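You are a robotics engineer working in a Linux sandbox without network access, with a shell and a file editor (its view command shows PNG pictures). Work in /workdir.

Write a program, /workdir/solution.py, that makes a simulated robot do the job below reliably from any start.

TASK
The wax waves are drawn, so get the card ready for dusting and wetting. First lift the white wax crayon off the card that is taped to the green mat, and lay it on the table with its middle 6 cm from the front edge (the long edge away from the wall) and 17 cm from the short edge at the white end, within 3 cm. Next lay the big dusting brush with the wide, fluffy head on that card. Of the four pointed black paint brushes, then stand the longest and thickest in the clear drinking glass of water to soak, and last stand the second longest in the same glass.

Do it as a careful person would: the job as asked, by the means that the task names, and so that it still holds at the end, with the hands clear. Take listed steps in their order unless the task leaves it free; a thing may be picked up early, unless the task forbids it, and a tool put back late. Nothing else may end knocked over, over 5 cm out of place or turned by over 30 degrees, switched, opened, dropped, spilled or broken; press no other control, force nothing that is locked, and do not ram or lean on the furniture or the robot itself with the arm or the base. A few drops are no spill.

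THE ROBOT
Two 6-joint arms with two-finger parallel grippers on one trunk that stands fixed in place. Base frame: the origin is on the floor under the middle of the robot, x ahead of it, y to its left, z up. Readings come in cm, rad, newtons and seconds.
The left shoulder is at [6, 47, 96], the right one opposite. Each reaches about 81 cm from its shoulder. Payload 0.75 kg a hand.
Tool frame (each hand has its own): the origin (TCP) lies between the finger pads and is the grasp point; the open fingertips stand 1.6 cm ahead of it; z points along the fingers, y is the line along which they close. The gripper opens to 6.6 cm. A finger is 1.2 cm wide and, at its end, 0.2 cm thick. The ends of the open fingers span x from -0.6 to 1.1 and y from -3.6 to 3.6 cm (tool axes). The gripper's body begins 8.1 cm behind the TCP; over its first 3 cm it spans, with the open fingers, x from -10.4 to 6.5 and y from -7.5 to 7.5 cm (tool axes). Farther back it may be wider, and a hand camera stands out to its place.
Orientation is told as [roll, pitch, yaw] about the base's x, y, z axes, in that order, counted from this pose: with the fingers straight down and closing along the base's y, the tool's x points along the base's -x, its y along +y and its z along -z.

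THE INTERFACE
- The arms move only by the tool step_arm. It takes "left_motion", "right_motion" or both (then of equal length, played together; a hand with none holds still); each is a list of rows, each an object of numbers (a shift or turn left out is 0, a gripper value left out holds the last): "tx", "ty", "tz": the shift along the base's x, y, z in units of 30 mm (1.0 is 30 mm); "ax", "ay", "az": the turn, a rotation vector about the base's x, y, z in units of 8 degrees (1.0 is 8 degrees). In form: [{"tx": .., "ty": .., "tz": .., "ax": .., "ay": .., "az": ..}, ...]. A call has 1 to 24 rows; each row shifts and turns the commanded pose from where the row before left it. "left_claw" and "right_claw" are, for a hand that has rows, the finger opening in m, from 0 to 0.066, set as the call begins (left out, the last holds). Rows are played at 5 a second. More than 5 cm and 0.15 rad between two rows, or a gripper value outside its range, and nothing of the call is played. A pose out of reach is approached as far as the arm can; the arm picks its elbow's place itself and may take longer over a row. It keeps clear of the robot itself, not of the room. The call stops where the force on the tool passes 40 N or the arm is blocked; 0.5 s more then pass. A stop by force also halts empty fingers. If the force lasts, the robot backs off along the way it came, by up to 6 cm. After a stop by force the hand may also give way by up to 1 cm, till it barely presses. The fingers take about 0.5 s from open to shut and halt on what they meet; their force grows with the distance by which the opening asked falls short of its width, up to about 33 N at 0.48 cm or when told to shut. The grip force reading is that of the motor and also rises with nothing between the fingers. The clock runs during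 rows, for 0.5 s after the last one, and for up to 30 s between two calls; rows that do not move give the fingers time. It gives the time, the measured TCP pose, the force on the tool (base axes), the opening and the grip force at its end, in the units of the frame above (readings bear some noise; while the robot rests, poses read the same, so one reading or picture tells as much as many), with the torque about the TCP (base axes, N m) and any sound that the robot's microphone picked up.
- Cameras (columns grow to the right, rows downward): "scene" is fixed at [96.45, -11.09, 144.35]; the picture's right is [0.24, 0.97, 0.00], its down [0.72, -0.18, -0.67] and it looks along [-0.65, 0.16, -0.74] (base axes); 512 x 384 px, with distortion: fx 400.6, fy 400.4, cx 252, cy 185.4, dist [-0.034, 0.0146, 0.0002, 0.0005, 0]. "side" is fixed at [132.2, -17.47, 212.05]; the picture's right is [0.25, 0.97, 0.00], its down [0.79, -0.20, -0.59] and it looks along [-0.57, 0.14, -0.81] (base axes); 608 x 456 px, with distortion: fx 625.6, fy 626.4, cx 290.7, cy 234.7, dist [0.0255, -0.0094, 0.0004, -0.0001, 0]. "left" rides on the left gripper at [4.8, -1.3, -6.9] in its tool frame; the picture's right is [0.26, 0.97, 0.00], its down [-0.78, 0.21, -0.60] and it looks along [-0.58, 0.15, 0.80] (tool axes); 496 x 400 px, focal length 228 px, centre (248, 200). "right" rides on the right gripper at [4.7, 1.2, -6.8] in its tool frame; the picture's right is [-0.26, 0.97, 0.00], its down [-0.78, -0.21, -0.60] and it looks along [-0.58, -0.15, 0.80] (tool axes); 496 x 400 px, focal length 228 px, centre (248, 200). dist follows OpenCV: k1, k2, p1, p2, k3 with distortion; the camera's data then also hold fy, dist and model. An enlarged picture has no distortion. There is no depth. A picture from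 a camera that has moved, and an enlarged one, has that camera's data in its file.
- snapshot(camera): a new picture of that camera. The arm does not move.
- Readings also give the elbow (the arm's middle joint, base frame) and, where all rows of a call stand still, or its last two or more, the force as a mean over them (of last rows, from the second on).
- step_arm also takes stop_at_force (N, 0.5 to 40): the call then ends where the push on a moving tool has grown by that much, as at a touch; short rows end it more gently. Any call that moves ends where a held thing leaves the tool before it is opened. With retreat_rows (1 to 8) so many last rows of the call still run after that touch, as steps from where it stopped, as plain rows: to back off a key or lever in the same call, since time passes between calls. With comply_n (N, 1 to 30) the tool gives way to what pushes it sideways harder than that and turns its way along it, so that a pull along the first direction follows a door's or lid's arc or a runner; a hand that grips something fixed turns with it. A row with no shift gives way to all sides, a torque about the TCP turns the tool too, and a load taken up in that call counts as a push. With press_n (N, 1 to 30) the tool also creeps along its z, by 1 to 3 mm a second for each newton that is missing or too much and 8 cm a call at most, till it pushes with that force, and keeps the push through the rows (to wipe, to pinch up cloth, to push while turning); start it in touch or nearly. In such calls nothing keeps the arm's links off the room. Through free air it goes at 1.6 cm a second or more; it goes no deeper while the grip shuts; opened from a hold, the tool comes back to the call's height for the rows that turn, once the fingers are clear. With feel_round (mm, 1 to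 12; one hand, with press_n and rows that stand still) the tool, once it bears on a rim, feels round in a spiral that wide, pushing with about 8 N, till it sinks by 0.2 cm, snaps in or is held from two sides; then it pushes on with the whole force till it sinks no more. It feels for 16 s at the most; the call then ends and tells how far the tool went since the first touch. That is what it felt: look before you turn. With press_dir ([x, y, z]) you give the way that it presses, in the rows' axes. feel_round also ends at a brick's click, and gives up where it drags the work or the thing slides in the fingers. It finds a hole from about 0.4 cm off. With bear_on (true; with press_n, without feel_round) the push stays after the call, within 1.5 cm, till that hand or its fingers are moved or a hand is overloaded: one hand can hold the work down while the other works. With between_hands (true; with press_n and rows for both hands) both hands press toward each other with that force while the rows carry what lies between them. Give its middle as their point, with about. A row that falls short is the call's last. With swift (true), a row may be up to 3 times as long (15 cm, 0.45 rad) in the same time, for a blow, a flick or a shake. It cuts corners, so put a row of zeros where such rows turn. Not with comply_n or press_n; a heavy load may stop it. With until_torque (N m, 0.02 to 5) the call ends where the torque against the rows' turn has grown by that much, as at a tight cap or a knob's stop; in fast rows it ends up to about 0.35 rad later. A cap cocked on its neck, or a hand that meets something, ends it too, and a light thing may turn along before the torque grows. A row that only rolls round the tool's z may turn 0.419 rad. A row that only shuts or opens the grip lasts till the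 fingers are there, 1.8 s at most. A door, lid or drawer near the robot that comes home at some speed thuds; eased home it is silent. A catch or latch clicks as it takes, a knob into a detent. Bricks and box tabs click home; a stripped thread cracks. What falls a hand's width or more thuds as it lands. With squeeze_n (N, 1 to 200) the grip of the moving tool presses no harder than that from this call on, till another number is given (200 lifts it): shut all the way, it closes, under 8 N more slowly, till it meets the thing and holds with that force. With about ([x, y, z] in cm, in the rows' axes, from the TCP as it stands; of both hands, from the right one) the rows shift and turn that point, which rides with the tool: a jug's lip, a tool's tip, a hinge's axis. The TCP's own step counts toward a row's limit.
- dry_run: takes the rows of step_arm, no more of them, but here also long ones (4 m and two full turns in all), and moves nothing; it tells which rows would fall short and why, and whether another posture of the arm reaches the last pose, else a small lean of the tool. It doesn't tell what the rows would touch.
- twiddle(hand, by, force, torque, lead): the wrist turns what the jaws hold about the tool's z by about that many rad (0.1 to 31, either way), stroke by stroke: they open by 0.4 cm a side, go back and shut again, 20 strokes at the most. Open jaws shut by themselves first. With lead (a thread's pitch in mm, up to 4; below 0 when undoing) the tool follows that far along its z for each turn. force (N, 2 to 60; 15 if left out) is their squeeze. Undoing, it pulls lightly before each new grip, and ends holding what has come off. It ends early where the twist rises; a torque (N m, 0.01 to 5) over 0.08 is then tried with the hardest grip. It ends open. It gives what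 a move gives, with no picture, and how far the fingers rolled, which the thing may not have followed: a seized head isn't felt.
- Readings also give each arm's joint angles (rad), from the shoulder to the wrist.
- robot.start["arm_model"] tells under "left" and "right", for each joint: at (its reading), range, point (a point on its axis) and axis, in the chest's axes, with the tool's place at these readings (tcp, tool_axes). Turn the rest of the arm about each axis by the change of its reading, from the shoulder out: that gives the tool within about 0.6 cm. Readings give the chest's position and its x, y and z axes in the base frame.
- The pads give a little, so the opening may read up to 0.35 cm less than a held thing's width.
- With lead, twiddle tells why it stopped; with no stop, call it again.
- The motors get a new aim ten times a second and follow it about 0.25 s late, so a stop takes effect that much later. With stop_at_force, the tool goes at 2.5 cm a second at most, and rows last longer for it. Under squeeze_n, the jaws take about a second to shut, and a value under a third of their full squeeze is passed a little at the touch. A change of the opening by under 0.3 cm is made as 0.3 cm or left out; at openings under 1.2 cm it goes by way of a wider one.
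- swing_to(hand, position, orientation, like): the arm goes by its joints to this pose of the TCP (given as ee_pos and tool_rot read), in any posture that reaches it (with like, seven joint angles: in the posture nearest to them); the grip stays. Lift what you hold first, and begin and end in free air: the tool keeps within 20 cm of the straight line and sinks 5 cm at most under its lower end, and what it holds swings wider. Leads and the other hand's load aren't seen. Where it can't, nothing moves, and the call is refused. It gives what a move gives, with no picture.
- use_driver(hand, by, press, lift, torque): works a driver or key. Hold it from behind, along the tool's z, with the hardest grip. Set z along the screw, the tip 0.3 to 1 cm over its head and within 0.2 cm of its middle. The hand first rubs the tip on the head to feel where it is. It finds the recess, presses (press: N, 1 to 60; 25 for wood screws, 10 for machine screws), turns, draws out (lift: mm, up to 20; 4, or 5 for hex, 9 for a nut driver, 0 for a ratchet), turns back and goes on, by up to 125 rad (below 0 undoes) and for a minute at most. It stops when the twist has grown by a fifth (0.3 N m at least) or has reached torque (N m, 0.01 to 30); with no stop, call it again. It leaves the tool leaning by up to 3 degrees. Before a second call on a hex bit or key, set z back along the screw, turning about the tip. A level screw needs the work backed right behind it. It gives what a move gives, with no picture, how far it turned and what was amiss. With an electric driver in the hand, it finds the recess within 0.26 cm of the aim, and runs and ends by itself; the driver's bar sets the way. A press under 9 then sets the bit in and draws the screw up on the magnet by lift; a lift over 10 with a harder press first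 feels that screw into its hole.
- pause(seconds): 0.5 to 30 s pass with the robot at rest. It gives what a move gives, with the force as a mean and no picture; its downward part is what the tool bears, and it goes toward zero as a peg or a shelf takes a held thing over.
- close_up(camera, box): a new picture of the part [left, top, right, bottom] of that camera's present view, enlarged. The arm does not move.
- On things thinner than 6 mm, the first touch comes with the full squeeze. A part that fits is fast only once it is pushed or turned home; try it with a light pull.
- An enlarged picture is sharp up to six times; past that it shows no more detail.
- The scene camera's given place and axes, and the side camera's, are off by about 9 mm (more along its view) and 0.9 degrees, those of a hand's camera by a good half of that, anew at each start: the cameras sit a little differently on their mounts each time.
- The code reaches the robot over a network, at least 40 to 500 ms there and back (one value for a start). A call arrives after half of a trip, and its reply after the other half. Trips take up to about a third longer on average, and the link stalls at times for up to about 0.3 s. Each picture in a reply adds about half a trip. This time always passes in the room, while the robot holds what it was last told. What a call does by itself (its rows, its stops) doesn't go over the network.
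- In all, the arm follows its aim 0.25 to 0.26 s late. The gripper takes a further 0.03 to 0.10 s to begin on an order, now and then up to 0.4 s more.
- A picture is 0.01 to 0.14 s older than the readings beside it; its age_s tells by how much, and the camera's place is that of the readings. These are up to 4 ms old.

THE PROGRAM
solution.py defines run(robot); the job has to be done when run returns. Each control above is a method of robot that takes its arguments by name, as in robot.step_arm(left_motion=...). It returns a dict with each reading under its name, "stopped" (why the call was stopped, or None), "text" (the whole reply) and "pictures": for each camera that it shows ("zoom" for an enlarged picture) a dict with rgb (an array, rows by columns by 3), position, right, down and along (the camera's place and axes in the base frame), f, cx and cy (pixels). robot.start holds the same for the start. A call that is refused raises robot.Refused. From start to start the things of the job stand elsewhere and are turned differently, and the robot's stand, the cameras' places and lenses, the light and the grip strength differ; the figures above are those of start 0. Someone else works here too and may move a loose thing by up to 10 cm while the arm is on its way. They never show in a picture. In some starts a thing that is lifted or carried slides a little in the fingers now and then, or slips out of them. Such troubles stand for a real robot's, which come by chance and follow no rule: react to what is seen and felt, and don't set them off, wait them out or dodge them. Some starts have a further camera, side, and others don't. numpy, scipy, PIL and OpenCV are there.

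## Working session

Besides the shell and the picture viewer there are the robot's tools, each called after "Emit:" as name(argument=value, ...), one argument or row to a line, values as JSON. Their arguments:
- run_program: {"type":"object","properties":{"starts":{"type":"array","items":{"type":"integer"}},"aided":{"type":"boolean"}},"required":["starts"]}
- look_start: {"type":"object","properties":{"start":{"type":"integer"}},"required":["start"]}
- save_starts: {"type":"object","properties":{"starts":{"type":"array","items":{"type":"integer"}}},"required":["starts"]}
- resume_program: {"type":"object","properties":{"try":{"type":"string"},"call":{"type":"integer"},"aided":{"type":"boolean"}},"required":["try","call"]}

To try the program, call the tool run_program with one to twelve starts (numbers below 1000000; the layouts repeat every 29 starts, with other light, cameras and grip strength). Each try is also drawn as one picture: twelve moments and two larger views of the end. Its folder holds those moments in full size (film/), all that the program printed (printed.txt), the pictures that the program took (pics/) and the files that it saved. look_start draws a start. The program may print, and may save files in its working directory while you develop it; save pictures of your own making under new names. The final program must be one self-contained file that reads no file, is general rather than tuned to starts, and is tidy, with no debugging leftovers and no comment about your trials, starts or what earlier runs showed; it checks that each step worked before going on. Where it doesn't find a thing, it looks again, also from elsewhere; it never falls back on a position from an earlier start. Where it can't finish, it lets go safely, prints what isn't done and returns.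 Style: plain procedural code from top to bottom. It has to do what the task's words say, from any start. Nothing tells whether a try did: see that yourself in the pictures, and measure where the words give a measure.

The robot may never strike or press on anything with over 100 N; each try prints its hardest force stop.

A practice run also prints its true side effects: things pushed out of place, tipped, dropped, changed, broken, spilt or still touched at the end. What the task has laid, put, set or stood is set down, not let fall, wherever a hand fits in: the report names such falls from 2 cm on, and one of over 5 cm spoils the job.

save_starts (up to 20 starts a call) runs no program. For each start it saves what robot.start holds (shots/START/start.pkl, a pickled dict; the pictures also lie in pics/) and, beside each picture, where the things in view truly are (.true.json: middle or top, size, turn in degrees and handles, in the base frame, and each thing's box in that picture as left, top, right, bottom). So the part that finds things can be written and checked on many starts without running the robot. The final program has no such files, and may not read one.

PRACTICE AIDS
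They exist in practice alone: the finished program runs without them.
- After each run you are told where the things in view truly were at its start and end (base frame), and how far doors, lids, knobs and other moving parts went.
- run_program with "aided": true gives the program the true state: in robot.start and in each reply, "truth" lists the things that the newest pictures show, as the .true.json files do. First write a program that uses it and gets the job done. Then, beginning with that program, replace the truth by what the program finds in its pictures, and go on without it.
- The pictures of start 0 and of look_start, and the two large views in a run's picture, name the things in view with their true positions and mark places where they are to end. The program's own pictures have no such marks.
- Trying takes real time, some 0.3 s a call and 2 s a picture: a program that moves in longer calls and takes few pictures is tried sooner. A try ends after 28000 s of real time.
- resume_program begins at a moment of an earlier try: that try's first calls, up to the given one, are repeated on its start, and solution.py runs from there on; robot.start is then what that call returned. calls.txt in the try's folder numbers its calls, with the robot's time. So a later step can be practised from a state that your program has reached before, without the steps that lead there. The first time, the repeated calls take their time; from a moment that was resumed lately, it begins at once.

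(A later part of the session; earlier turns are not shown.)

```bash
cd /workdir && cat src/40_things.py
```

```text
# ---------------------------------------------------------------- the shapes of the things

def table_height(world):
    return world.calibration[2]


def table_inset(world, points):
    """How far points lie inside the table's front and short edges."""
    return seen_from(table_frame(world.calibration), points)[..., :2].min(-1)


def ground_height(world, points):
    """The height of the table or the mat under these points."""
    on_mat = np.all(np.abs(seen_from(mat_frame(world.calibration), points)[..., :2]) < np.divide(MAT_SIZE, 2), -1)
    return table_height(world) + MAT_THICKNESS * on_mat


def length(name):
    return PROFILES[name][-1][0]


def radius_at(name, along):
    """A rod's radius at distances from its middle. A rod's pose has its x axis toward the tip."""
    return np.interp(along + length(name) / 2, *np.array([row[:2] for row in PROFILES[name]]).T)


def rod_points(poses, along):
    return carry(poses, np.outer(along, [1, 0, 0]))


def rod_balls(name, poses):
    along = np.linspace(-0.5, 0.5, 21) * length(name)
    return make_balls(rod_points(poses, along), radius_at(name, along))


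def rod_pose(middles, ways):
    across = unit(np.cross(UP, ways))
    return frame(np.stack([ways, across, np.cross(ways, across)], -1), middles)


def lying(world, name, middles, yaws):
    """Poses of a rod at rest on the table."""
    height, slope = RESTING[name]
    middles = middles * [1, 1, 0] + (ground_height(world, middles)[:, None] + height) * UP
    return rod_pose(middles, unit(heading(yaws) + slope * UP))


def standing(name, glass, bearings, leans, outward, sideways):
    """Poses of a brush with its tip on the glass's floor, so far off the centre, and its butt toward the bearing."""
    toward = heading(bearings)
    tips = glass[:3, 3] + GLASS_FLOOR * UP - outward[:, None] * toward + sideways[:, None] * np.cross(UP, toward)
    ways = -np.sin(leans)[:, None] * toward - np.cos(leans)[:, None] * UP
    return rod_pose(tips - length(name) / 2 * ways, ways)


def resting_in_glass(name, glass, bearings, twists):
    """Poses of a brush that leans on the rim at these bearings, with its tip at the wall about opposite."""
    tips = glass[:3, 3] + GLASS_FLOOR * UP - 3.1 * heading(bearings + twists)
    ways = unit(tips - glass[:3, 3] - GLASS_HEIGHT * UP - (3.55 - 1.25 * radius_at(name, 0)) * heading(bearings))
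    return rod_pose(tips - length(name) / 2 * ways, ways)


def end_on(eyes, poses):
    """The cosine of the angle between a rod and the line of sight to it."""
    return np.abs(dot(poses[..., :3, 0], unit(poses[..., :3, 3] - eyes)))


def is_upright(pose):
    return pose[2, 0] < -0.5


def thing_gaps(name, pose, balls):
    """Each ball's gap to a thing. The glass counts as solid."""
    x, y, z = np.moveaxis((balls[..., :3] - pose[:3, 3]) @ pose[:3, :3], -1, 0)
    if name == GLASS:
        return corner_gap(np.hypot(x, y) - GLASS_RIM - 0.4, z - GLASS_HEIGHT - 0.3) - balls[..., 3]
    beyond = np.maximum(np.abs(x) - length(name) / 2, 0)
    return np.sqrt(beyond ** 2 + y ** 2 + z ** 2) - radius_at(name, x) - balls[..., 3]


# ---------------------------------------------------------------- finding the things

def add_channels(world, view):
    """Judge each pixel's colour against the table's white. Hidden pixels get NaN."""
    table = colours_at(view, on_table(world, *grid(np.arange(1, 47), np.arange(1, 50), [0])))
    table = table[np.isfinite(table[:, 0])]
    if len(table) > 300 or view.camera not in world.whites:
        world.whites[view.camera] = np.median(table if len(table) > 30 else view.rgb.reshape(-1, 3), 0)
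    red, green, blue = cv2.split(cv2.GaussianBlur(view.rgb, (0, 0), 0.6) / world.whites[view.camera].astype(np.float32))
    light, warmth = (red + green + blue) / 3, (red - blue) / (red + blue + 0.05)
    span = int(4 * view.focal / (view.pose[2, 3] - table_height(world))) | 1
    lit = cv2.morphologyEx(cv2.medianBlur(light, 5), cv2.MORPH_CLOSE, np.ones((span, span)))
    shade, plain = light / np.clip(cv2.blur(lit, (5, 5)), 0.6, 1.15), ramp(green - red, 0.16, 0.08)
    matt = cv2.morphologyEx(shade, cv2.MORPH_OPEN, np.ones((span // 8 + 2,) * 2))
    view.channels = np.empty(light.shape + (7,), np.float32)
    view.channels[..., IS_BLACK] = ramp(shade, 0.68, 0.38) * plain * ramp(red - blue, 0.24, 0.12)
    view.channels[..., IS_ORANGE] = ramp(warmth, 0.15, 0.3)
    view.channels[..., IS_JET] = ramp(matt, 0.42, 0.25) * plain
    view.channels[..., LOG_LIGHT] = np.log(light + 0.1)
    view.channels[..., COOLNESS] = cv2.GaussianBlur((green + blue - 2 * red) / (light + 0.1), (0, 0), 1.2)
    view.channels[..., DARKNESS] = ramp(shade, 0.95, 0.3) * plain
    view.channels[..., WARMTH] = warmth
    view.channels[view.hidden] = np.nan


def sample(view, points, channel):
    return view.channels[pixel_index(view, project(view, points)) + (channel,)]


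def rod_samples(view, poses, along, offsets, channels):
    """A channel's values at places along a rod, and at each of them at offsets across it as the camera sees it."""
    across = unit(np.cross(poses[:, :3, 0], poses[:, :3, 3] - view.pose[:3, 3]))
    return sample(view, rod_points(poses, along)[:, :, None] + offsets[..., None] * across[:, None, None], channels)


def brush_evidence(view, name, poses, count, slack):
    """How well a view bears out a brush at these poses, and how much of it shows, both as shares of the whole."""
    profile = PROFILES[name]
    distances = np.linspace(profile[0][0] + 0.1, length(name) - 0.5, count)
    looks = np.array([row[2] for row in profile])[np.searchsorted([row[0] for row in profile], distances) - 1]
    along = distances - length(name) / 2
    radii = np.maximum(radius_at(name, along), 0.15)
    offsets = np.c_[np.outer(np.maximum(radii / 2, radii - 0.28), [-1, 0, 1]), np.outer(radii + 0.3 + slack, [-1, 1])]
    values = rod_samples(view, poses, along, offsets, looks[:, :1].astype(int))
    inside, beside, painted = values[..., :3].mean(-1), values[..., 3:].max(-1), looks[:, 3] < 0
    scores = np.clip(looks[:, 1] * inside + looks[:, 2] * beside + looks[:, 3], painted - 2.0, painted * 1.0)
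    return np.nansum(scores, -1) / painted.sum(), np.isfinite(scores[:, painted]).mean(-1)


def crayon_evidence(view, poses, count, slack):
    """The same for the crayon, which is white on white: by its two printed bands, with no marks beside them."""
    along, aside = np.linspace(-3.8, 3.8, count), 0.8 + slack / 3
    offsets = np.array([-0.26, -0.09, 0.09, 0.26, -aside, aside])
    rows = np.swapaxes(rod_samples(view, poses, along, offsets, LOG_LIGHT), 1, 2)
    shown = np.isfinite(rows)
    light = np.nansum(rows, -1, keepdims=True) / np.maximum(shown.sum(-1, keepdims=True), 1)
    band_pass = gaussian_filter1d(np.eye(count), count / 35) - gaussian_filter1d(np.eye(count), count / 5)
    rows = np.nan_to_num(rows - light) @ band_pass
    inside, beside = rows[:, :4].mean(1), rows[:, 4:]
    bands = inside @ (np.stack([along < 0, along > 0]) * unit(-np.interp(np.abs(along), *CRAYON_PRINT) @ band_pass)).T
    clutter = np.sort(dot(beside, beside)) @ [3, 0.4]
    likeness = (bands.sum(-1) - 0.25 * np.ptp(bands, axis=-1)) / np.sqrt(dot(inside, inside) + clutter + 0.001 * count)
    too_dark = ramp(light[:, :4, 0].mean(1), -0.55, -1.0) + ramp(inside.std(1), 0.2, 0.4)
    share = np.where(shown.mean((1, 2)) > 0.85, 1, 0)
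    return (2.5 * likeness - 1.42 - too_dark) * share, share


def raised_evidence(view, name, rods, count):
    """How well a view bears out a paint brush off the table, by its dark handle, bright ferrule and orange hair.

    The view may show it a little shifted and turned. Returns the scores and the poses as the view shows them.
    """
    shifts, turns = grid(np.arange(-0.6, 0.61, 0.2), [-0.04, 0, 0.04]).T
    across = unit(np.cross(rods[:, :3, 0], rods[:, :3, 3] - view.pose[:3, 3]))[:, None]
    poses = rod_pose(rods[:, None, :3, 3] + shifts[:, None] * across, rods[:, None, :3, 0] + turns[:, None] * across)
    distances = np.linspace(0.3, length(name) - 1, count)
    ferrule, hair = (next(row[0] for row in PROFILES[name] if row[2] == kind) for kind in (BARE, ORANGE))
    along = distances - length(name) / 2
    values = rod_samples(view, poses.reshape(-1, 4, 4), along, np.outer(radius_at(name, along) + 0.35, [0, -1, 1]),
                         np.where(distances > hair, WARMTH, LOG_LIGHT)[:, None])
    inside, rises = values[..., 0], values[..., 1:] - values[..., :1]
    rises = np.where(np.isnan(rises), rises[..., ::-1] / 2, rises)
    dark, warm = 2 * ramp(inside, -0.5, -0.82) - 1, 2 * ramp(inside, 0.15, 0.35) - 1
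    as_handle = np.minimum(dark, np.clip(rises / 0.25, -1, 1).mean(-1))
    as_ferrule = np.minimum(-dark, ramp(rises, 0, -0.3).mean(-1))
    as_hair = 2 * np.minimum(warm, ramp(rises, 0, -0.15).mean(-1))
    scores = np.select([distances < ferrule, distances < hair], [as_handle, as_ferrule], as_hair)
    scores = np.nan_to_num(scores).mean(-1).reshape(len(rods), -1) - 0.1 * shifts ** 2 - 20 * turns ** 2
    return scores.max(1), poses[np.arange(len(rods)), scores.argmax(1)]


def rod_evidence(view, name, poses, count=50, slack=0.0):
    if name == CRAYON:
        return crayon_evidence(view, poses, count, slack)
    return brush_evidence(view, name, poses, count, slack)


def merit(view, name, poses):
    """The evidence, with a brush's hidden parts counted as half right so that they don't push a fit aside."""
    score, shown = rod_evidence(view, name, poses)
    return score if name == CRAYON else score + (1 - shown) / 2


def fit_rod(view, name, pose):
    """The pose of a lying rod near this one that fits best."""
    def rating(changes):
        return merit(view, name, pose @ nudge(changes)) - 0.003 * np.square(changes / LYING_SPREAD).sum(-1)

    best = pose @ nudge(climb(rating, LYING_SPREAD))
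    score, shown = np.ravel(rod_evidence(view, name, best[None]))
    return SimpleNamespace(pose=best, quality=score / max(shown, 0.5), shown=shown)


def follow_lying(world, view, name, pose):
    """The best fit of a rod that lies at this pose, elsewhere on its line, or turned round about its handle."""
    shifts, flips = grid(np.arange(-10, 10.1, 0.5), [0, 1]).T
    poses = lying(world, name, rod_points(pose, shifts - 0.36 * length(name) * flips), yaw_of(pose) + np.pi * flips)
    moves = np.abs(shifts) + 2 * flips
    there, elsewhere = poses[np.argmin(moves)], poses[np.argmax(merit(view, name, poses) - 0.06 * np.minimum(moves, 4))]
    fit = fit_rod(view, name, there)
    if np.abs(there - elsewhere).max() > 0.6:
        other = fit_rod(view, name, elsewhere)
        if other.quality > fit.quality and other.shown > min(fit.shown - 0.2, 0.8):
            return other
    return fit


def lying_candidates(world, view, name):
    """Poses about the table's white end with a brush's middle on a black line or a crayon's band on a dark spot."""
    far_end = WHITE_END[0] + (10 if name == CRAYON else 2)
    cells = on_table(world, *grid(np.arange(-2, far_end, 0.3), np.arange(-2, 56, 0.3), [RESTING[name][0] + 0.1]))
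    ring = cells[:, None] + (radius_at(name, 0) + 0.8) * heading(np.arange(8) * np.pi / 4) @ view.pose[:3, :3].T
    if name == CRAYON:
        spots, anchor = cells[sample(view, cells, DARKNESS) - np.sort(sample(view, ring, DARKNESS))[:, -2] > 0.12], 2.4
    else:
        channel = PROFILES[name][1][2][0]
        beside = np.nan_to_num(sample(view, ring, channel), nan=1).reshape(-1, 2, 4).max(1).min(1)
        spots, anchor = cells[sample(view, cells, channel) - beside > 0.5], 0.0
    spot, yaws = grid(np.arange(0, len(spots), len(spots) // 600 + 1), np.radians(np.arange(0, 360, 5))).T
    return lying(world, name, spots[spot.astype(int)] - anchor * heading(yaws), yaws)


def is_ruled_out(world, view, others, name, poses):
    """Whether a rod at these poses would lie in the place of another, or might be the glass or what stands in it."""
    balls, shares = rod_balls(name, poses), np.zeros(len(poses))
    for other, pose in others.items():
        if other != GLASS:
            shares += (thing_gaps(other, pose, balls) < -0.1).mean(-1)
        elif name == CRAYON or name in soaking(world):
            glass = make_balls(carry(pose, np.outer([3, 6, 9], UP)), GLASS_RIM)
            shares += blocked_share(view.pose[:3, 3], balls[..., :3], glass, 0.3)
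    return shares > 0.3


def best_fits(view, name, poses):
    """Fits from the four best of these poses that lie apart from each other, the best fit first."""
    poses, fits = poses[np.argsort(-rod_evidence(view, name, poses, slack=0.3)[0])], []
    while len(poses) and len(fits) < 4:
        fits.append(fit_rod(view, name, poses[0]))
        poses = poses[np.linalg.norm(poses[:, :3, 3] - poses[0, :3, 3], axis=1) > 4]
    return sorted(fits, key=lambda fit: -fit.quality * fit.shown)


def is_this_brush(world, view, name, fit):
    """Whether the fit shows from butt to hair, has orange hair, and isn't bettered by a brush of another size."""
    whole = rod_points(fit.pose, np.linspace(-0.55, 0.45, 20) * length(name))
    hair = rod_points(fit.pose, length(name) / 2 - np.linspace(1.2, 2.2, 5))
    if not is_visible(view, whole).all() or sample(view, hair, IS_ORANGE).mean() < 0.4:
        return False
    for rival in {DUSTER, THICK, MEDIUM, THIN} - {name}:
        quality = follow_lying(world, view, rival, fit.pose).quality
        NOTE(world, "  rival", name[:14], rival[:14], fit.quality, quality, quiet=quality < fit.quality - 0.15)
        if quality > fit.quality + 0.12 * (name != DUSTER and radius_at(rival, 0) < radius_at(name, 0)):
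            return False
    return True


def closer_view(world, view, points):
    closer = take_view(world, view.camera, points)
    place_view(world, closer, view.wobble)
    add_channels(world, closer)
    return closer


def search_lying(world, view, name, others):
    """The best fit of a rod anywhere on the table that a closer look bears out, or None."""
    poses = lying_candidates(world, view, name)
    poses = poses[np.argsort(-rod_evidence(view, name, poses, 16, 0.6)[0])[:800]]
    for fit in best_fits(view, name, poses[~is_ruled_out(world, view, others, name, poses)]):
        if fit.quality < DOUBTFUL_FIT or fit.shown < 0.9 or is_ruled_out(world, view, others, name, fit.pose[None])[0]:
            continue
        closer = closer_view(world, view, rod_points(fit.pose, np.array([-0.7, 0.7]) * length(name)))
        fit = follow_lying(world, closer, name, fit.pose)
        if fit.quality > SURE_FIT and (name == CRAYON or is_this_brush(world, closer, name, fit)):
            return fit
        NOTE(world, "  refused", view.camera, fit=fit, name=name)
    return None


def strike_out(view, name, pose):
    """Hide a rod's picture, so that it can't be taken for another one."""
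    along, struck = np.linspace(-0.55, 0.5, 80) * length(name), np.zeros(view.hidden.shape, np.uint8)
    for centre, radius in zip(seen_from(view.pose, rod_points(pose, along)), radius_at(name, along) + 0.15):
        cv2.circle(struck, to_pixels(view, centre).astype(int).tolist(), round(view.focal * radius / centre[2]), 1, -1)
    view.channels[struck > 0] = np.nan


def search_standing(world, view, name):
    """The pose in which a paint brush shows at rest in the glass, or None."""
    bearings, twists = grid(np.radians(np.arange(0, 360, 4)), np.radians(np.arange(-64, 65, 16))).T
    rods = resting_in_glass(name, world.things[GLASS], bearings, twists)
    scores, shown = raised_evidence(view, name, rods, 40)
    scores[end_on(view.pose[:3, 3], rods) > 0.975] = 0  # any dark spot would fit these
    best = np.argmax(scores - 0.05 * twists ** 2)
    NOTE(world, "  standing", view.camera, fit=SimpleNamespace(pose=rods[best], quality=scores[best], shown=1), name=name)
    strike_out(view, name, shown[best])
    return rods[best] if scores[best] > RAISED_FIT else None


def glass_evidence(view, places, count=32):
    """How well a view bears out the glass at these places, by its rim and its bluish water, and how much shows."""
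    ring = heading(np.arange(count) * 2 * np.pi / count)[:, None]
    rim = ring * (GLASS_RIM + np.array([[0], [-0.4], [0.4]])) + GLASS_HEIGHT * UP
    water = ring * (WATER_RADIUS + np.array([[-0.5], [0.5]])) + WATER_LEVEL * UP
    light = sample(view, places[:, None, None] + rim, LOG_LIGHT)
    cool = sample(view, places[:, None, None] + water, COOLNESS)
    rises = light[..., 1:] - light[..., :1]
    ridge = np.clip(np.maximum(rises.min(-1), -0.6 * rises.max(-1)) / 0.2, -0.3, 1)
    tint = np.clip((cool[..., 0] - cool[..., 1]) / 0.08, -1, 1) * (cool[..., 0] < 0.5)
    marks = np.concatenate([ridge, ridge, tint], -1)
    return np.nan_to_num(marks).mean(-1), np.isfinite(marks).mean(-1)


def fit_glass(view, place):
    place = place + climb(lambda shifts: glass_evidence(view, place + shifts)[0], np.array([0.4, 0.4, 0]), 120)
    score, shown = np.ravel(glass_evidence(view, place[None]))
    return SimpleNamespace(pose=frame(np.eye(3), place), quality=1.15 * score / max(shown, 0.5), shown=shown)


def search_glass(world, view):
    places = on_table(world, *grid(np.arange(0, 50, 0.4), np.arange(0, 45, 0.4), [0]))
    fit = fit_glass(view, places[glass_evidence(view, places, 16)[0].argmax()])
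    return fit if fit.quality > GOOD_FIT and fit.shown > 0.6 else None


def soaking(world):
    return {name for name, pose in world.things.items() if is_upright(pose)}


def fit_near(world, views, name):
    """The best fit of a thing at or near its last place, or None where no view shows that place."""
    known, fits = world.things[name], []
    for view in views:
        fit = fit_glass(view, known[:3, 3]) if name == GLASS else follow_lying(world, view, name, known)
        NOTE(world, "  follow", view.camera, fit=fit, name=name, quiet=fit.quality > SURE_FIT or fit.shown < 0.5)
        if fit.shown > 0.5:
            fits.append(fit)
            if fit.quality > SURE_FIT:
                break
    return max(fits, key=lambda fit: fit.quality, default=None)


def pose_change(old, new):
    return np.linalg.norm((old - new)[:2, 3]) + 5 * abs(np.sin(yaw_of(old) - yaw_of(new)))


def update_things(world, views, wanted):
    """Bring the poses of the things on the table up to date, and tell which are gone or are wanted and don't show.

    Each is sought near its last place first, and everywhere if that leaves a doubt. A weak fit
    only confirms the last place, and a brush that is plainly gone from there is forgotten.
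    """
    names = [name for name in THINGS if not (world.load and name == world.load.name)]
    known = set(world.things) - soaking(world)
    fits = {name: fit_near(world, views, name) if name in known else None for name in names}
    found = {name: fit.pose for name, fit in fits.items() if fit and fit.quality > SURE_FIT}
    doubtful = [name for name, fit in fits.items() if name not in found and (name in wanted or fit and fit.shown > 0.7)]
    for view, name in product(views, doubtful):
        if name not in found:
            others = {other: pose for other, pose in world.things.items() if other not in doubtful} | found
            fit = search_glass(world, view) if name == GLASS else search_lying(world, view, name, others)
            NOTE(world, "  search", view.camera, fit=fit, name=name)
            if fit and (not fits[name] or fit.quality > fits[name].quality + 0.1):
                found[name] = fit.pose
    for name in doubtful:
        if fits[name] and name not in found:
            if fits[name].quality > DOUBTFUL_FIT and pose_change(world.things[name], fits[name].pose) < 2:
                found[name] = world.things[name]
            elif fits[name].quality < 0 and name not in (CRAYON, GLASS):
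                del world.things[name]
    for name in soaking(world) if GLASS in found else ():
        world.things[name] = shifted(world.things[name], (found[GLASS] - world.things[GLASS])[:3, 3])
    world.things.update(found)
    return (set(wanted) - set(found)) | (known - set(world.things))
```

```bash
cd /workdir && cat src/60_look.py src/70_job.py
```

```text
# ---------------------------------------------------------------- looking

def work_area(world):
    """Points over the table's white end, some of them as high as the glass."""
    low, high = grid(np.linspace(-2, 48, 6), np.linspace(-2, 44, 6), [0]), grid([0, 12], [0, 20, 40], [10])
    return on_table(world, *low, *high)


def park(world, points):
    for hand in sorted(HANDS, key=lambda hand: tool_pose(world, hand)[2, 3]):
        watch(world, hand, points)


def survey(world):
    """Find the table and calibrate all three cameras on it."""
    park(world, grid(np.linspace(22, 70, 6), np.linspace(-28, 28, 6), [USUAL_TABLE_HEIGHT]))
    for camera in CAMERAS:
        view = take_view(world, camera)
        site = find_site(view)
        if site is not None:
            world.calibration[SITE] = site
            if calibrate_on_site(world, view):
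                break
    else:
        raise Trouble("the table with the green mat was not found")
    earlier = {hand: [] for hand in HANDS}
    for hand in HANDS:
        on_fingers, on_site = False, 0
        for place in [(24, 10, 0), (34, 14, 0), (20, 8, 0), (34, 14, 0), (24, 22, 0), (30, 16, 0)]:
            inspect(world, [hand], on_table(world, place), earlier)
            view = take_view(world, hand)
            on_fingers = on_fingers or calibrate_on_fingers(world, view)
            on_site += calibrate_on_site(world, view)
            if on_fingers and on_site >= 4:
                break
        watch(world, hand, work_area(world))


def follow_mat(world, view):
    """The mat lies loose: take its place anew from this view, and search for it if it has gone far."""
    world.covariance[MAT, MAT] += np.array([0.6, 0.6, 0.03]) ** 2
    if calibrate_on_site(world, view):
        return
    mat = find_mat(view, table_height(world))
    if mat is not None:
        eye, before = view.pose[:3, 3], world.calibration[MAT]
        middle = eye + (mat[:3, 3] - eye) * (table_height(world) - eye[2]) / (mat[2, 3] - eye[2])
        world.calibration[MAT] = mat_numbers(world.calibration, frame(mat[:3, :3], middle))
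        if not calibrate_on_site(world, view):
            world.calibration[MAT] = before


def look(world, cameras, points):
    """New views of these points, each set right by the table's edges where they show."""
    views = [take_view(world, camera, points) for camera in cameras]
    for view in views:
        if view.camera == "scene":
            follow_mat(world, view)
        else:
            calibrate_on_site(world, view)
        add_channels(world, view)
    return views


def look_in_glass(world, brushes, earlier):
    """Which of these paint brushes a look from over the glass shows standing in it."""
    points = world.things[GLASS][:3, 3] + grid([0], [0], [1, 5, 9, 13, 17])
    if soaking(world):
        points = np.concatenate([rod_points(world.things[name], np.arange(-10, 11, 4)) for name in soaking(world)])
    hand, found = inspect(world, HANDS, points, earlier), set()
    view = look(world, [hand], None)[0]
    for name in (THICK, MEDIUM):
        pose = search_standing(world, view, name) if name in brushes | soaking(world) else None
        if pose is not None:
            world.things[name] = pose
            found.add(name)
    watch(world, hand, work_area(world))
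    return found


def look_round(world):
    """Find all things with the hands parked, look from elsewhere for any that don't show, and tell what is missing."""
    area, earlier, in_glass = work_area(world), {hand: [] for hand in HANDS}, soaking(world)
    park(world, area)
    missing = update_things(world, look(world, CAMERAS, area), set(THINGS) - in_glass) | in_glass
    for place in [(12, 12, 0), (36, 16, 0), (16, 36, 0), (24, 8, 0), (40, 34, 0)]:
        if missing & world.handled & {THICK, MEDIUM}:
            missing -= look_in_glass(world, missing & world.handled, earlier)
        if not missing:
            break
        hand = inspect(world, HANDS, on_table(world, place), earlier)
        missing = update_things(world, look(world, ["scene", hand], None), missing)
        watch(world, hand, area)
    return missing


def look_again(world, hands, wanted):
    """Look while a hand is at work. Returns whether nothing has moved and the wanted things show, and the last view."""
    before, mat = dict(world.things), mat_frame(world.calibration)
    views = look(world, ["scene"], work_area(world)) + look(world, hands, None)
    missing = update_things(world, views, wanted)
    shifts = [pose_change(before.get(name, pose), pose) for name, pose in world.things.items()]
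    shifts.append(pose_change(mat, mat_frame(world.calibration)))
    NOTE(world, "changed", missing, list(world.things), np.array(shifts), quiet=not missing and max(shifts) < 1.2)
    return not missing and max(shifts) < 1.8, views[-1]


def measure_hold(world, views):
    """Find how far the held brush has slid and swung in the fingers from all views together."""
    load = world.load
    tool = tool_pose(world, load.hand)
    hinge = frame(np.eye(3), rod_points(load.hold, [np.linalg.inv(load.hold)[0, 3]])[0])
    slides, swings = grid(np.arange(-6, 6.1, 0.75), np.arange(-0.7, 0.71, 0.05)).T
    for count in (30, 60):
        slid = shifted(load.hold, np.outer(slides, load.hold[:3, 0]))
        holds = turned(hinge, 1, swings) @ np.linalg.inv(hinge) @ slid
        scores = sum(raised_evidence(view, load.name, tool @ holds, count)[0] for view in views)
        best = np.argmax(scores - 0.03 * np.abs(slides) - 0.3 * np.abs(swings))
        NOTE(world, "hold", slides[best], swings[best], scores[best], fit=SimpleNamespace(pose=tool @ holds[best], quality=0, shown=0), name=load.name, quiet=count == 30, rods=tool @ holds, scores=scores, best=best)
        slides, swings = grid(slides[best] + 0.25 * np.arange(-3, 4), swings[best] + 0.015 * np.arange(-4, 5)).T
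    NOTE(world, "assumed", fit=SimpleNamespace(pose=tool @ load.hold, quality=0, shown=0), name=load.name)
    if scores[best] > RAISED_FIT:
        load.hold = holds[best]


# ---------------------------------------------------------------- the steps

def is_holding(world):
    load = world.load
    return load is not None and opening(world, load.hand) > 0.15 and world.reading[load.hand + "_grip_force"] > 5


def held_pose(world):
    return tool_pose(world, world.load.hand) @ world.load.hold


def check_load(world):
    if not is_holding(world):
        raise Trouble("the %s has left the fingers" % world.load.name)


def approach(world, name):
    """Bring an open hand over the rod and see from there exactly on which line it lies."""
    plan = plan_grip(world, name)
    NOTE(world, "plan", name, plan.hand, plan.grip[0], np.degrees(plan.grip[1:]), plan.cost)
    travel(world, plan.hand, backed_off(grip_poses(world, name, plan.grip[None])[0][0], HOVER))
    unchanged, view = look_again(world, [plan.hand], {name})
    if not unchanged:
        raise Trouble("something has moved while the hand was on its way")
    place_view(world, view)
    fit = fit_rod(view, name, world.things[name])
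    NOTE(world, "own", fit=fit, name=name)
    if fit.quality > GOOD_FIT / 2:
        way = fit.pose[:3, 0]
        world.things[name] = shifted(fit.pose, dot((world.things[name] - fit.pose)[:3, 3], way) * way)
    return plan


def pick_up(world, name):
    """Take the rod with the finger tips lightly on the table, and lift it."""
    plan = approach(world, name)
    hand, width = plan.hand, grip_width(name, plan.grip[0])
    pose, hold = np.concatenate(grip_poses(world, name, plan.grip[None]))
    set_opening(world, hand, width + GRIP_PLAY, 1)
    slide(world, hand, backed_off(pose, [4, 1.8]))
    if not look_again(world, [hand], set())[0]:
        raise Trouble("something has moved while the hand was coming down")
    slide(world, hand, shifted(pose, np.outer([0.7, -PRESS], UP)))
    if abs(plan.grip[2]) < 0.2:  # a hand that leans sideways has to sink on while its lower finger draws in
        ease(world, hand)
    set_opening(world, hand, width + 0.55, squeeze_n=SQUEEZE)
    set_opening(world, hand, 0)
    NOTE(world, "shut", hand, "off", (tool_pose(world, hand) - pose)[:3, 3], opening(world, hand), width, world.reading[hand + "_grip_force"])
    too_high = dot((pose - tool_pose(world, hand))[:3, 3], pose[:3, 2]) > 0.7
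    if too_high or not 0.62 * width < opening(world, hand) < width + 0.25:
        set_opening(world, hand, width + GRIP_PLAY)
        del world.things[name]
        raise Trouble("the fingers did not close on the %s" % name)
    world.load = SimpleNamespace(hand=hand, name=name, hold=hold, origin=world.things.pop(name))
    world.handled.add(name)
    world.set_down.discard(name)
    slide(world, hand, [backed_off(pose, HOVER)], pressing=True)
    check_load(world)


def release(world):
    """Open the fingers a little, let the rod come to rest between them and draw the hand back."""
    hand, name = world.load.hand, world.load.name
    pose = tool_pose(world, hand)
    world.things[name], world.load = held_pose(world), None
    NOTE(world, "release", name=name, fit=SimpleNamespace(pose=world.things[name], quality=0, shown=0))
    ease(world, hand)
    set_opening(world, hand, opening(world, hand) + RELEASE_PLAY, 5)
    slide(world, hand, [backed_off(pose, HOVER)], pressing=True)


def plan_way_down(world, near=None):
    """The tool's pose with the held rod at its goal, and the shift to where the way down to it begins."""
    load = world.load
    rod, _ = plan_delivery(world, load.hand, load.name, load.hold, near)
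    if rod is None:
        raise Trouble("the %s can't be brought to its place" % load.name)
    return rod @ np.linalg.inv(load.hold), entry_shifts(load.name, rod)


def lower(world, pose, shift):
    """Bring the held rod down to its place. If things move meanwhile, go back up and return False."""
    hand, in_glass = world.load.hand, world.load.name in (THICK, MEDIUM)
    watchers, wanted = (HANDS, {GLASS}) if in_glass else ([hand], set())
    for shares in ([1, 0.7], [0.3]) if in_glass else ([1, 0.4],):
        slide(world, hand, [shifted(pose, share * shift) for share in shares])
        if not look_again(world, watchers, wanted)[0]:
            slide(world, hand, [shifted(pose, shift)])
            return False
    slide(world, hand, [shifted(pose, 0 if in_glass else -PRESS * UP)])
    check_load(world)
    return True


def deliver(world):
    """Carry the held rod to over its place, look again from there, set it down and let go."""
    load = world.load
    pose, shift = plan_way_down(world)
    for _ in range(6):
        travel(world, load.hand, shifted(pose, shift))
        check_load(world)
        points = rod_points(shifted(pose, shift) @ load.hold, np.linspace(-12, 12, 7))
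        if load.name in (THICK, MEDIUM):
            watch(world, other_hand(load.hand), np.r_[points, carry(world.things[GLASS], [2 * UP, 6 * UP, 9 * UP])])
            look_again(world, HANDS, {GLASS})
            measure_hold(world, look(world, ["scene", other_hand(load.hand)], points))
        else:
            look_again(world, [other_hand(load.hand)], set())
        pose, shift = plan_way_down(world, read_angles(world, load.hand))
        ends = rod_points(np.array([shifted(pose, shift) @ load.hold, held_pose(world)]), [-10, 10])
        if np.abs(ends[0] - ends[1]).max() < 3 and lower(world, pose, shift):
            world.set_down.add(load.name)
            return release(world)
    raise Trouble("the place for the %s keeps changing" % load.name)


def lay_back(world):
    """Lift the held rod clear and bring it back to where it lay, or, failing that, down where it is."""
    load = world.load
    pose = load.origin @ np.linalg.inv(load.hold)
    try:
        if is_upright(held_pose(world)):
            depth = table_height(world) + GLASS_HEIGHT + 3 - rod_balls(load.name, held_pose(world))[:, 2].min()
            slide(world, load.hand, [shifted(tool_pose(world, load.hand), max(depth, 0) * UP)])
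        travel(world, load.hand, backed_off(pose, HOVER))
        slide(world, load.hand, backed_off(pose, [2, -PRESS]))
    except Trouble:
        poses = shifted(tool_pose(world, load.hand), -np.arange(0, 60, 0.2)[:, None] * UP)
        balls = np.concatenate([arm_balls(world.arms[load.hand], poses, opening(world, load.hand)),
                                rod_balls(load.name, poses @ load.hold)], 1)
        if is_holding(world):
            slide(world, load.hand, [poses[np.argmax(gaps(world, load.hand, balls) < 0)]])


def recover(world):
    """Lay down what is still held after a trouble, and lift the hands clear."""
    if is_holding(world):
        lay_back(world)
    if is_holding(world):
        release(world)
    world.load = None
    for hand in HANDS:
        if gaps(world, hand, present_balls(world, hand)[:2 * len(FINGER_BALLS)]) < 2.5:
            slide(world, hand, [backed_off(tool_pose(world, hand), HOVER)])


def is_done(world, name):
    """Whether the thing is at its place. What has merely fallen there is to be taken up and laid down properly."""
    pose = world.things[name]
    if name in (THICK, MEDIUM):
        return is_upright(pose)
    if name not in world.set_down:
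        return False
    if name == CRAYON:
        return crayon_miss(world, pose) < CRAYON_TOLERANCE + (0.4 if DUSTER in world.handled else -0.15)
    places = seen_from(mat_frame(world.calibration), rod_points(pose, [-1, 4]))
    return np.all(np.abs(places[:, :2]) < np.divide(CARD_SIZE, 2) - 1)


def run(robot):
    world = SimpleNamespace(
        robot=robot, reading=robot.start, arms={hand: describe_arm(robot.start, hand) for hand in HANDS},
        calibration=np.zeros(len(CALIBRATION_SPREAD)), covariance=np.diag(CALIBRATION_SPREAD ** 2), whites={},
        leads={hand: np.zeros(6) for hand in HANDS}, aims={}, things={}, handled=set(), set_down=set(), load=None)
    world.calibration[2] = USUAL_TABLE_HEIGHT
    open_steps, missing, surveyed = list(STEPS), set(), False
    for attempt in range(ATTEMPTS + 2):
        try:
            recover(world)
            if not surveyed:
                survey(world)
                surveyed = True
            missing = look_round(world)
            NOTE(world, "round", missing, all=True)
            open_steps = [name for name in STEPS if name not in world.things or not is_done(world, name)]
            if not open_steps or attempt >= ATTEMPTS:
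                break
            lost = missing & {open_steps[0]} or {GLASS} - set(world.things)
            if lost:
                print("The %s was not found." % lost.pop())
                break
            pick_up(world, open_steps[0])
            deliver(world)
        except (Trouble, robot.Refused) as trouble:
            print("Trying again, as %s." % trouble)
    for name, step in STEPS.items():
        print("%s: %s." % ("Not done" if name in open_steps else "Not confirmed" if name in missing else "Done", step))
```

```bash
cd /workdir && cat dev/t45.py dev/t13.py dev/edit.py dev/n.sh dev/t36.py dev/build.sh; ls dev
```

```text
"""carry heights with the planner"""
from t13 import *
paths=[]
S.follow=lambda w,h,p,pace: paths.append((h,p))
def put(w,h,P,width):
    arm=w.arms[h]; r=dict(w.reading); r[h+'_ee_pos']=P[:3,3]; r[h+'_tool_rot']=Rot.from_matrix(P[:3,:3]@np.diag([-1.,1,-1])).as_euler('xyz')
    q=np.zeros(7); q[arm.joints]=S.arm_angles(arm,P)*arm.signs; r[h+'_joint angles']=q; r[h+'_gripper_width']=width; w.reading=r
real=load()
for s in range(int(sys.argv[1]),int(sys.argv[2])):
    S.follow=real.follow; w=setup(s); S.follow=lambda w,h,p,pace: paths.append((h,p)); out=f'{s:2d}'; parked=dict(w.reading)
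    for n in (S.CRAYON,S.DUSTER,S.THICK,S.MEDIUM):
        w.reading=parked; o=S.plan_grip(w,n); P,H=np.concatenate(S.grip_poses(w,n,o.grip[None])); arm=w.arms[o.hand]
        w.load=S.SimpleNamespace(hand=o.hand,name=n,hold=H,origin=w.things.pop(n)); put(w,o.hand,S.backed_off(P,S.HOVER),.8)
        D,sh=S.plan_way_down(w); S.travel(w,o.hand,S.shifted(D,sh)); poses=S.arm_chain(arm,paths[-1][1])[2]; rb=S.rod_balls(n,poses@H)
        z=(rb[...,2]-rb[...,3]).min(-1)-76; g=S.gaps(w,o.hand,np.concatenate([S.arm_balls(arm,poses,.8),rb],-2)); ins=S.table_inset(w,(poses@H)[:,:3,3]).min()
        out+=' | %s z %4.1f %4.1f %4.1f gap %4.1f in %4.1f'%(o.hand[0],z[0],z.max(),z[-1],g.min(),ins)
        rod=D@H; w.load=None
        if n in (S.THICK,S.MEDIUM): b=np.arctan2(-rod[1,0],-rod[0,0]); rod=S.standing(n,w.things['glass'],*np.array([[b],[.68],[2.9],[0]]))[0]
        w.things[n]=rod
    print(out,flush=True)
a=w.arms['left']; print(a.upper,a.fore,a.hand,a.crank,a.ranges,a.shoulder)
from fake import *
from logs import NAMES,true_pose
import time
S=load()
def setup(s):
    w,T=fake_world(S,s); w.soaked=set()
    for h in S.HANDS: S.watch(w,h,S.work_area(w))
    for n,t in T.items():
        if n in NAMES and n!='thin paint brush':
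            m=NAMES[n]; P=true_pose(S,t)
            w.things[m]=S.shifted(P,[0,0,-4.6]) if m=='glass' else S.lying(w,m,P[None,:3,3],np.radians([t['yaw']]))[0]
    return w
if __name__=='__main__':
  for s in range(int(sys.argv[1]),int(sys.argv[2])):
    w=setup(s); out=f'{s:2d}'
    for n in (S.CRAYON,S.DUSTER,S.THICK,S.MEDIUM):
        t=time.time()
        try: o=S.plan_grip(w,n)
        except S.Trouble as e: out+=' | FAIL'; continue
        P,H=S.grip_poses(w,n,o.grip[None]); rod,c=S.plan_delivery(w,o.hand,n,H[0]); arm=w.arms[o.hand]
        D=rod@np.linalg.inv(H[0])
        out+=f" | {o.hand[0]} s{o.grip[0]:.1f} p{np.degrees(o.grip[1]):.0f} r{np.degrees(o.grip[2]):.0f} c{o.cost:.1f}+{c:.1f} j{S.joint_room(arm,S.arm_angles(arm,P[0])):.2f},{S.joint_room(arm,S.arm_angles(arm,D)):.2f} g{S.hand_gaps(w,o.hand,P[0],2.4,[n]):.1f},{S.hand_gaps(w,o.hand,D,2,[n]):.1f}"
        if n==S.CRAYON: out+=f" d{np.linalg.norm((rod[:3,3]-S.crayon_goal(w))[:2]):.1f}"
        if n in (S.THICK,S.MEDIUM):
            out+=f" l{np.degrees(np.arccos(-rod[2,0])):.0f} t{np.degrees(np.arccos(-D[2,2])):.0f}"
            b=np.arctan2(-rod[1,0],-rod[0,0]); rod=S.standing(n,w.things['glass'],*np.array([[b],[.68],[2.9],[0]]))[0]
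        out+=f" {time.time()-t:.0f}s"
        w.things[n]=rod
    print(out,flush=True)
def sub(p,*pairs):
    p='/workdir/'+p; s=open(p).read()
    for a,b in pairs:
        assert s.count(a)==1,(p,a,s.count(a)); s=s.replace(a,b)
    open(p,'w').write(s)
def between(p,a,b,new):
    p='/workdir/'+p; s=open(p).read(); i=s.index(a); j=s.index(b,i+1) if b else len(s)
    open(p,'w').write(s[:i]+new+s[j:])
#!/bin/bash
# n.sh run [from] [to]: notes without the lists
cut -c1-150 /workdir/runs/$1/notes.txt | sed 's/(rod axes)//; s/  */ /g; s/\[ /[/g' | grep -v "^ " | sed -n "${2:-1},${3:-400}p"
"""t36.py run from to: the moves"""
from logs import *
L=open_log(sys.argv[1])
for m in L['moves']:
    if int(sys.argv[2])<=m['call']<=int(sys.argv[3]):
        a=m['arguments']; h=[k for k in a if k.endswith('_motion')][0][:-7]; r=m['reply']
        d=np.array([[x.get(k,0) for k in ('tx','ty','tz')] for x in a[h+'_motion']]).sum(0)*3
        print(m['call'],h,len(a[h+'_motion']),d,a.get(h+'_claw'),'->',np.array(r[h+'_ee_pos']),np.array(r[h+'_ft_force']).round(0),r[h+'_gripper_width'],r[h+'_grip_force'],(r['stopped'] or '')[:60],r.get('sound',''))
#!/bin/bash
cd /workdir
if [ "$1" = final ]; then cat src/*.py | grep -v '^ *NOTE(' | python -c "import sys; sys.stdout.write(sys.stdin.read().rstrip()+'\n')" > solution.py; else cat src/*.py dev/recorder.py $1 > solution.py; fi
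python -c "import ast;ast.parse(open('solution.py').read())" && wc -l solution.py
_all.py
_old.py
base0.py
boxfit.py
build.sh
cache
crayons.py
dataset.py
edit.py
errmodel.py
fake.py
load.py
logs.py
m1.png
m2.png
montage.py
n.sh
o1.txt
o2.txt
o3.txt
o31.txt
picview.py
recorder.py
show.py
sum.py
t1.py
t10.py
t11.py
t12.py
t13.py
t14.py
t15.py
t16.py
t17.py
t18.py
t19.py
t20.py
t21.py
t22.py
t23.py
t24.py
t25.py
t26.py
t27.py
t28.py
t29.py
t3.py
t30.py
t31.py
t32.py
t33.py
t34.py
t35.py
t36.py
t37.py
t38.py
t39.py
t4.py
t40.py
t41.py
t42.py
t43.py
t44.py
t45.py
t5.py
t6.py
t7.py
t8.py
t9.py
t_finger.py
t_finger2.py
t_site.py
tr2.pkl
tr2.png
tr3.pkl
tr3.png
tr31.pkl
tr31.png
tr32.pkl
tr32.png
track.py
truth.py
```

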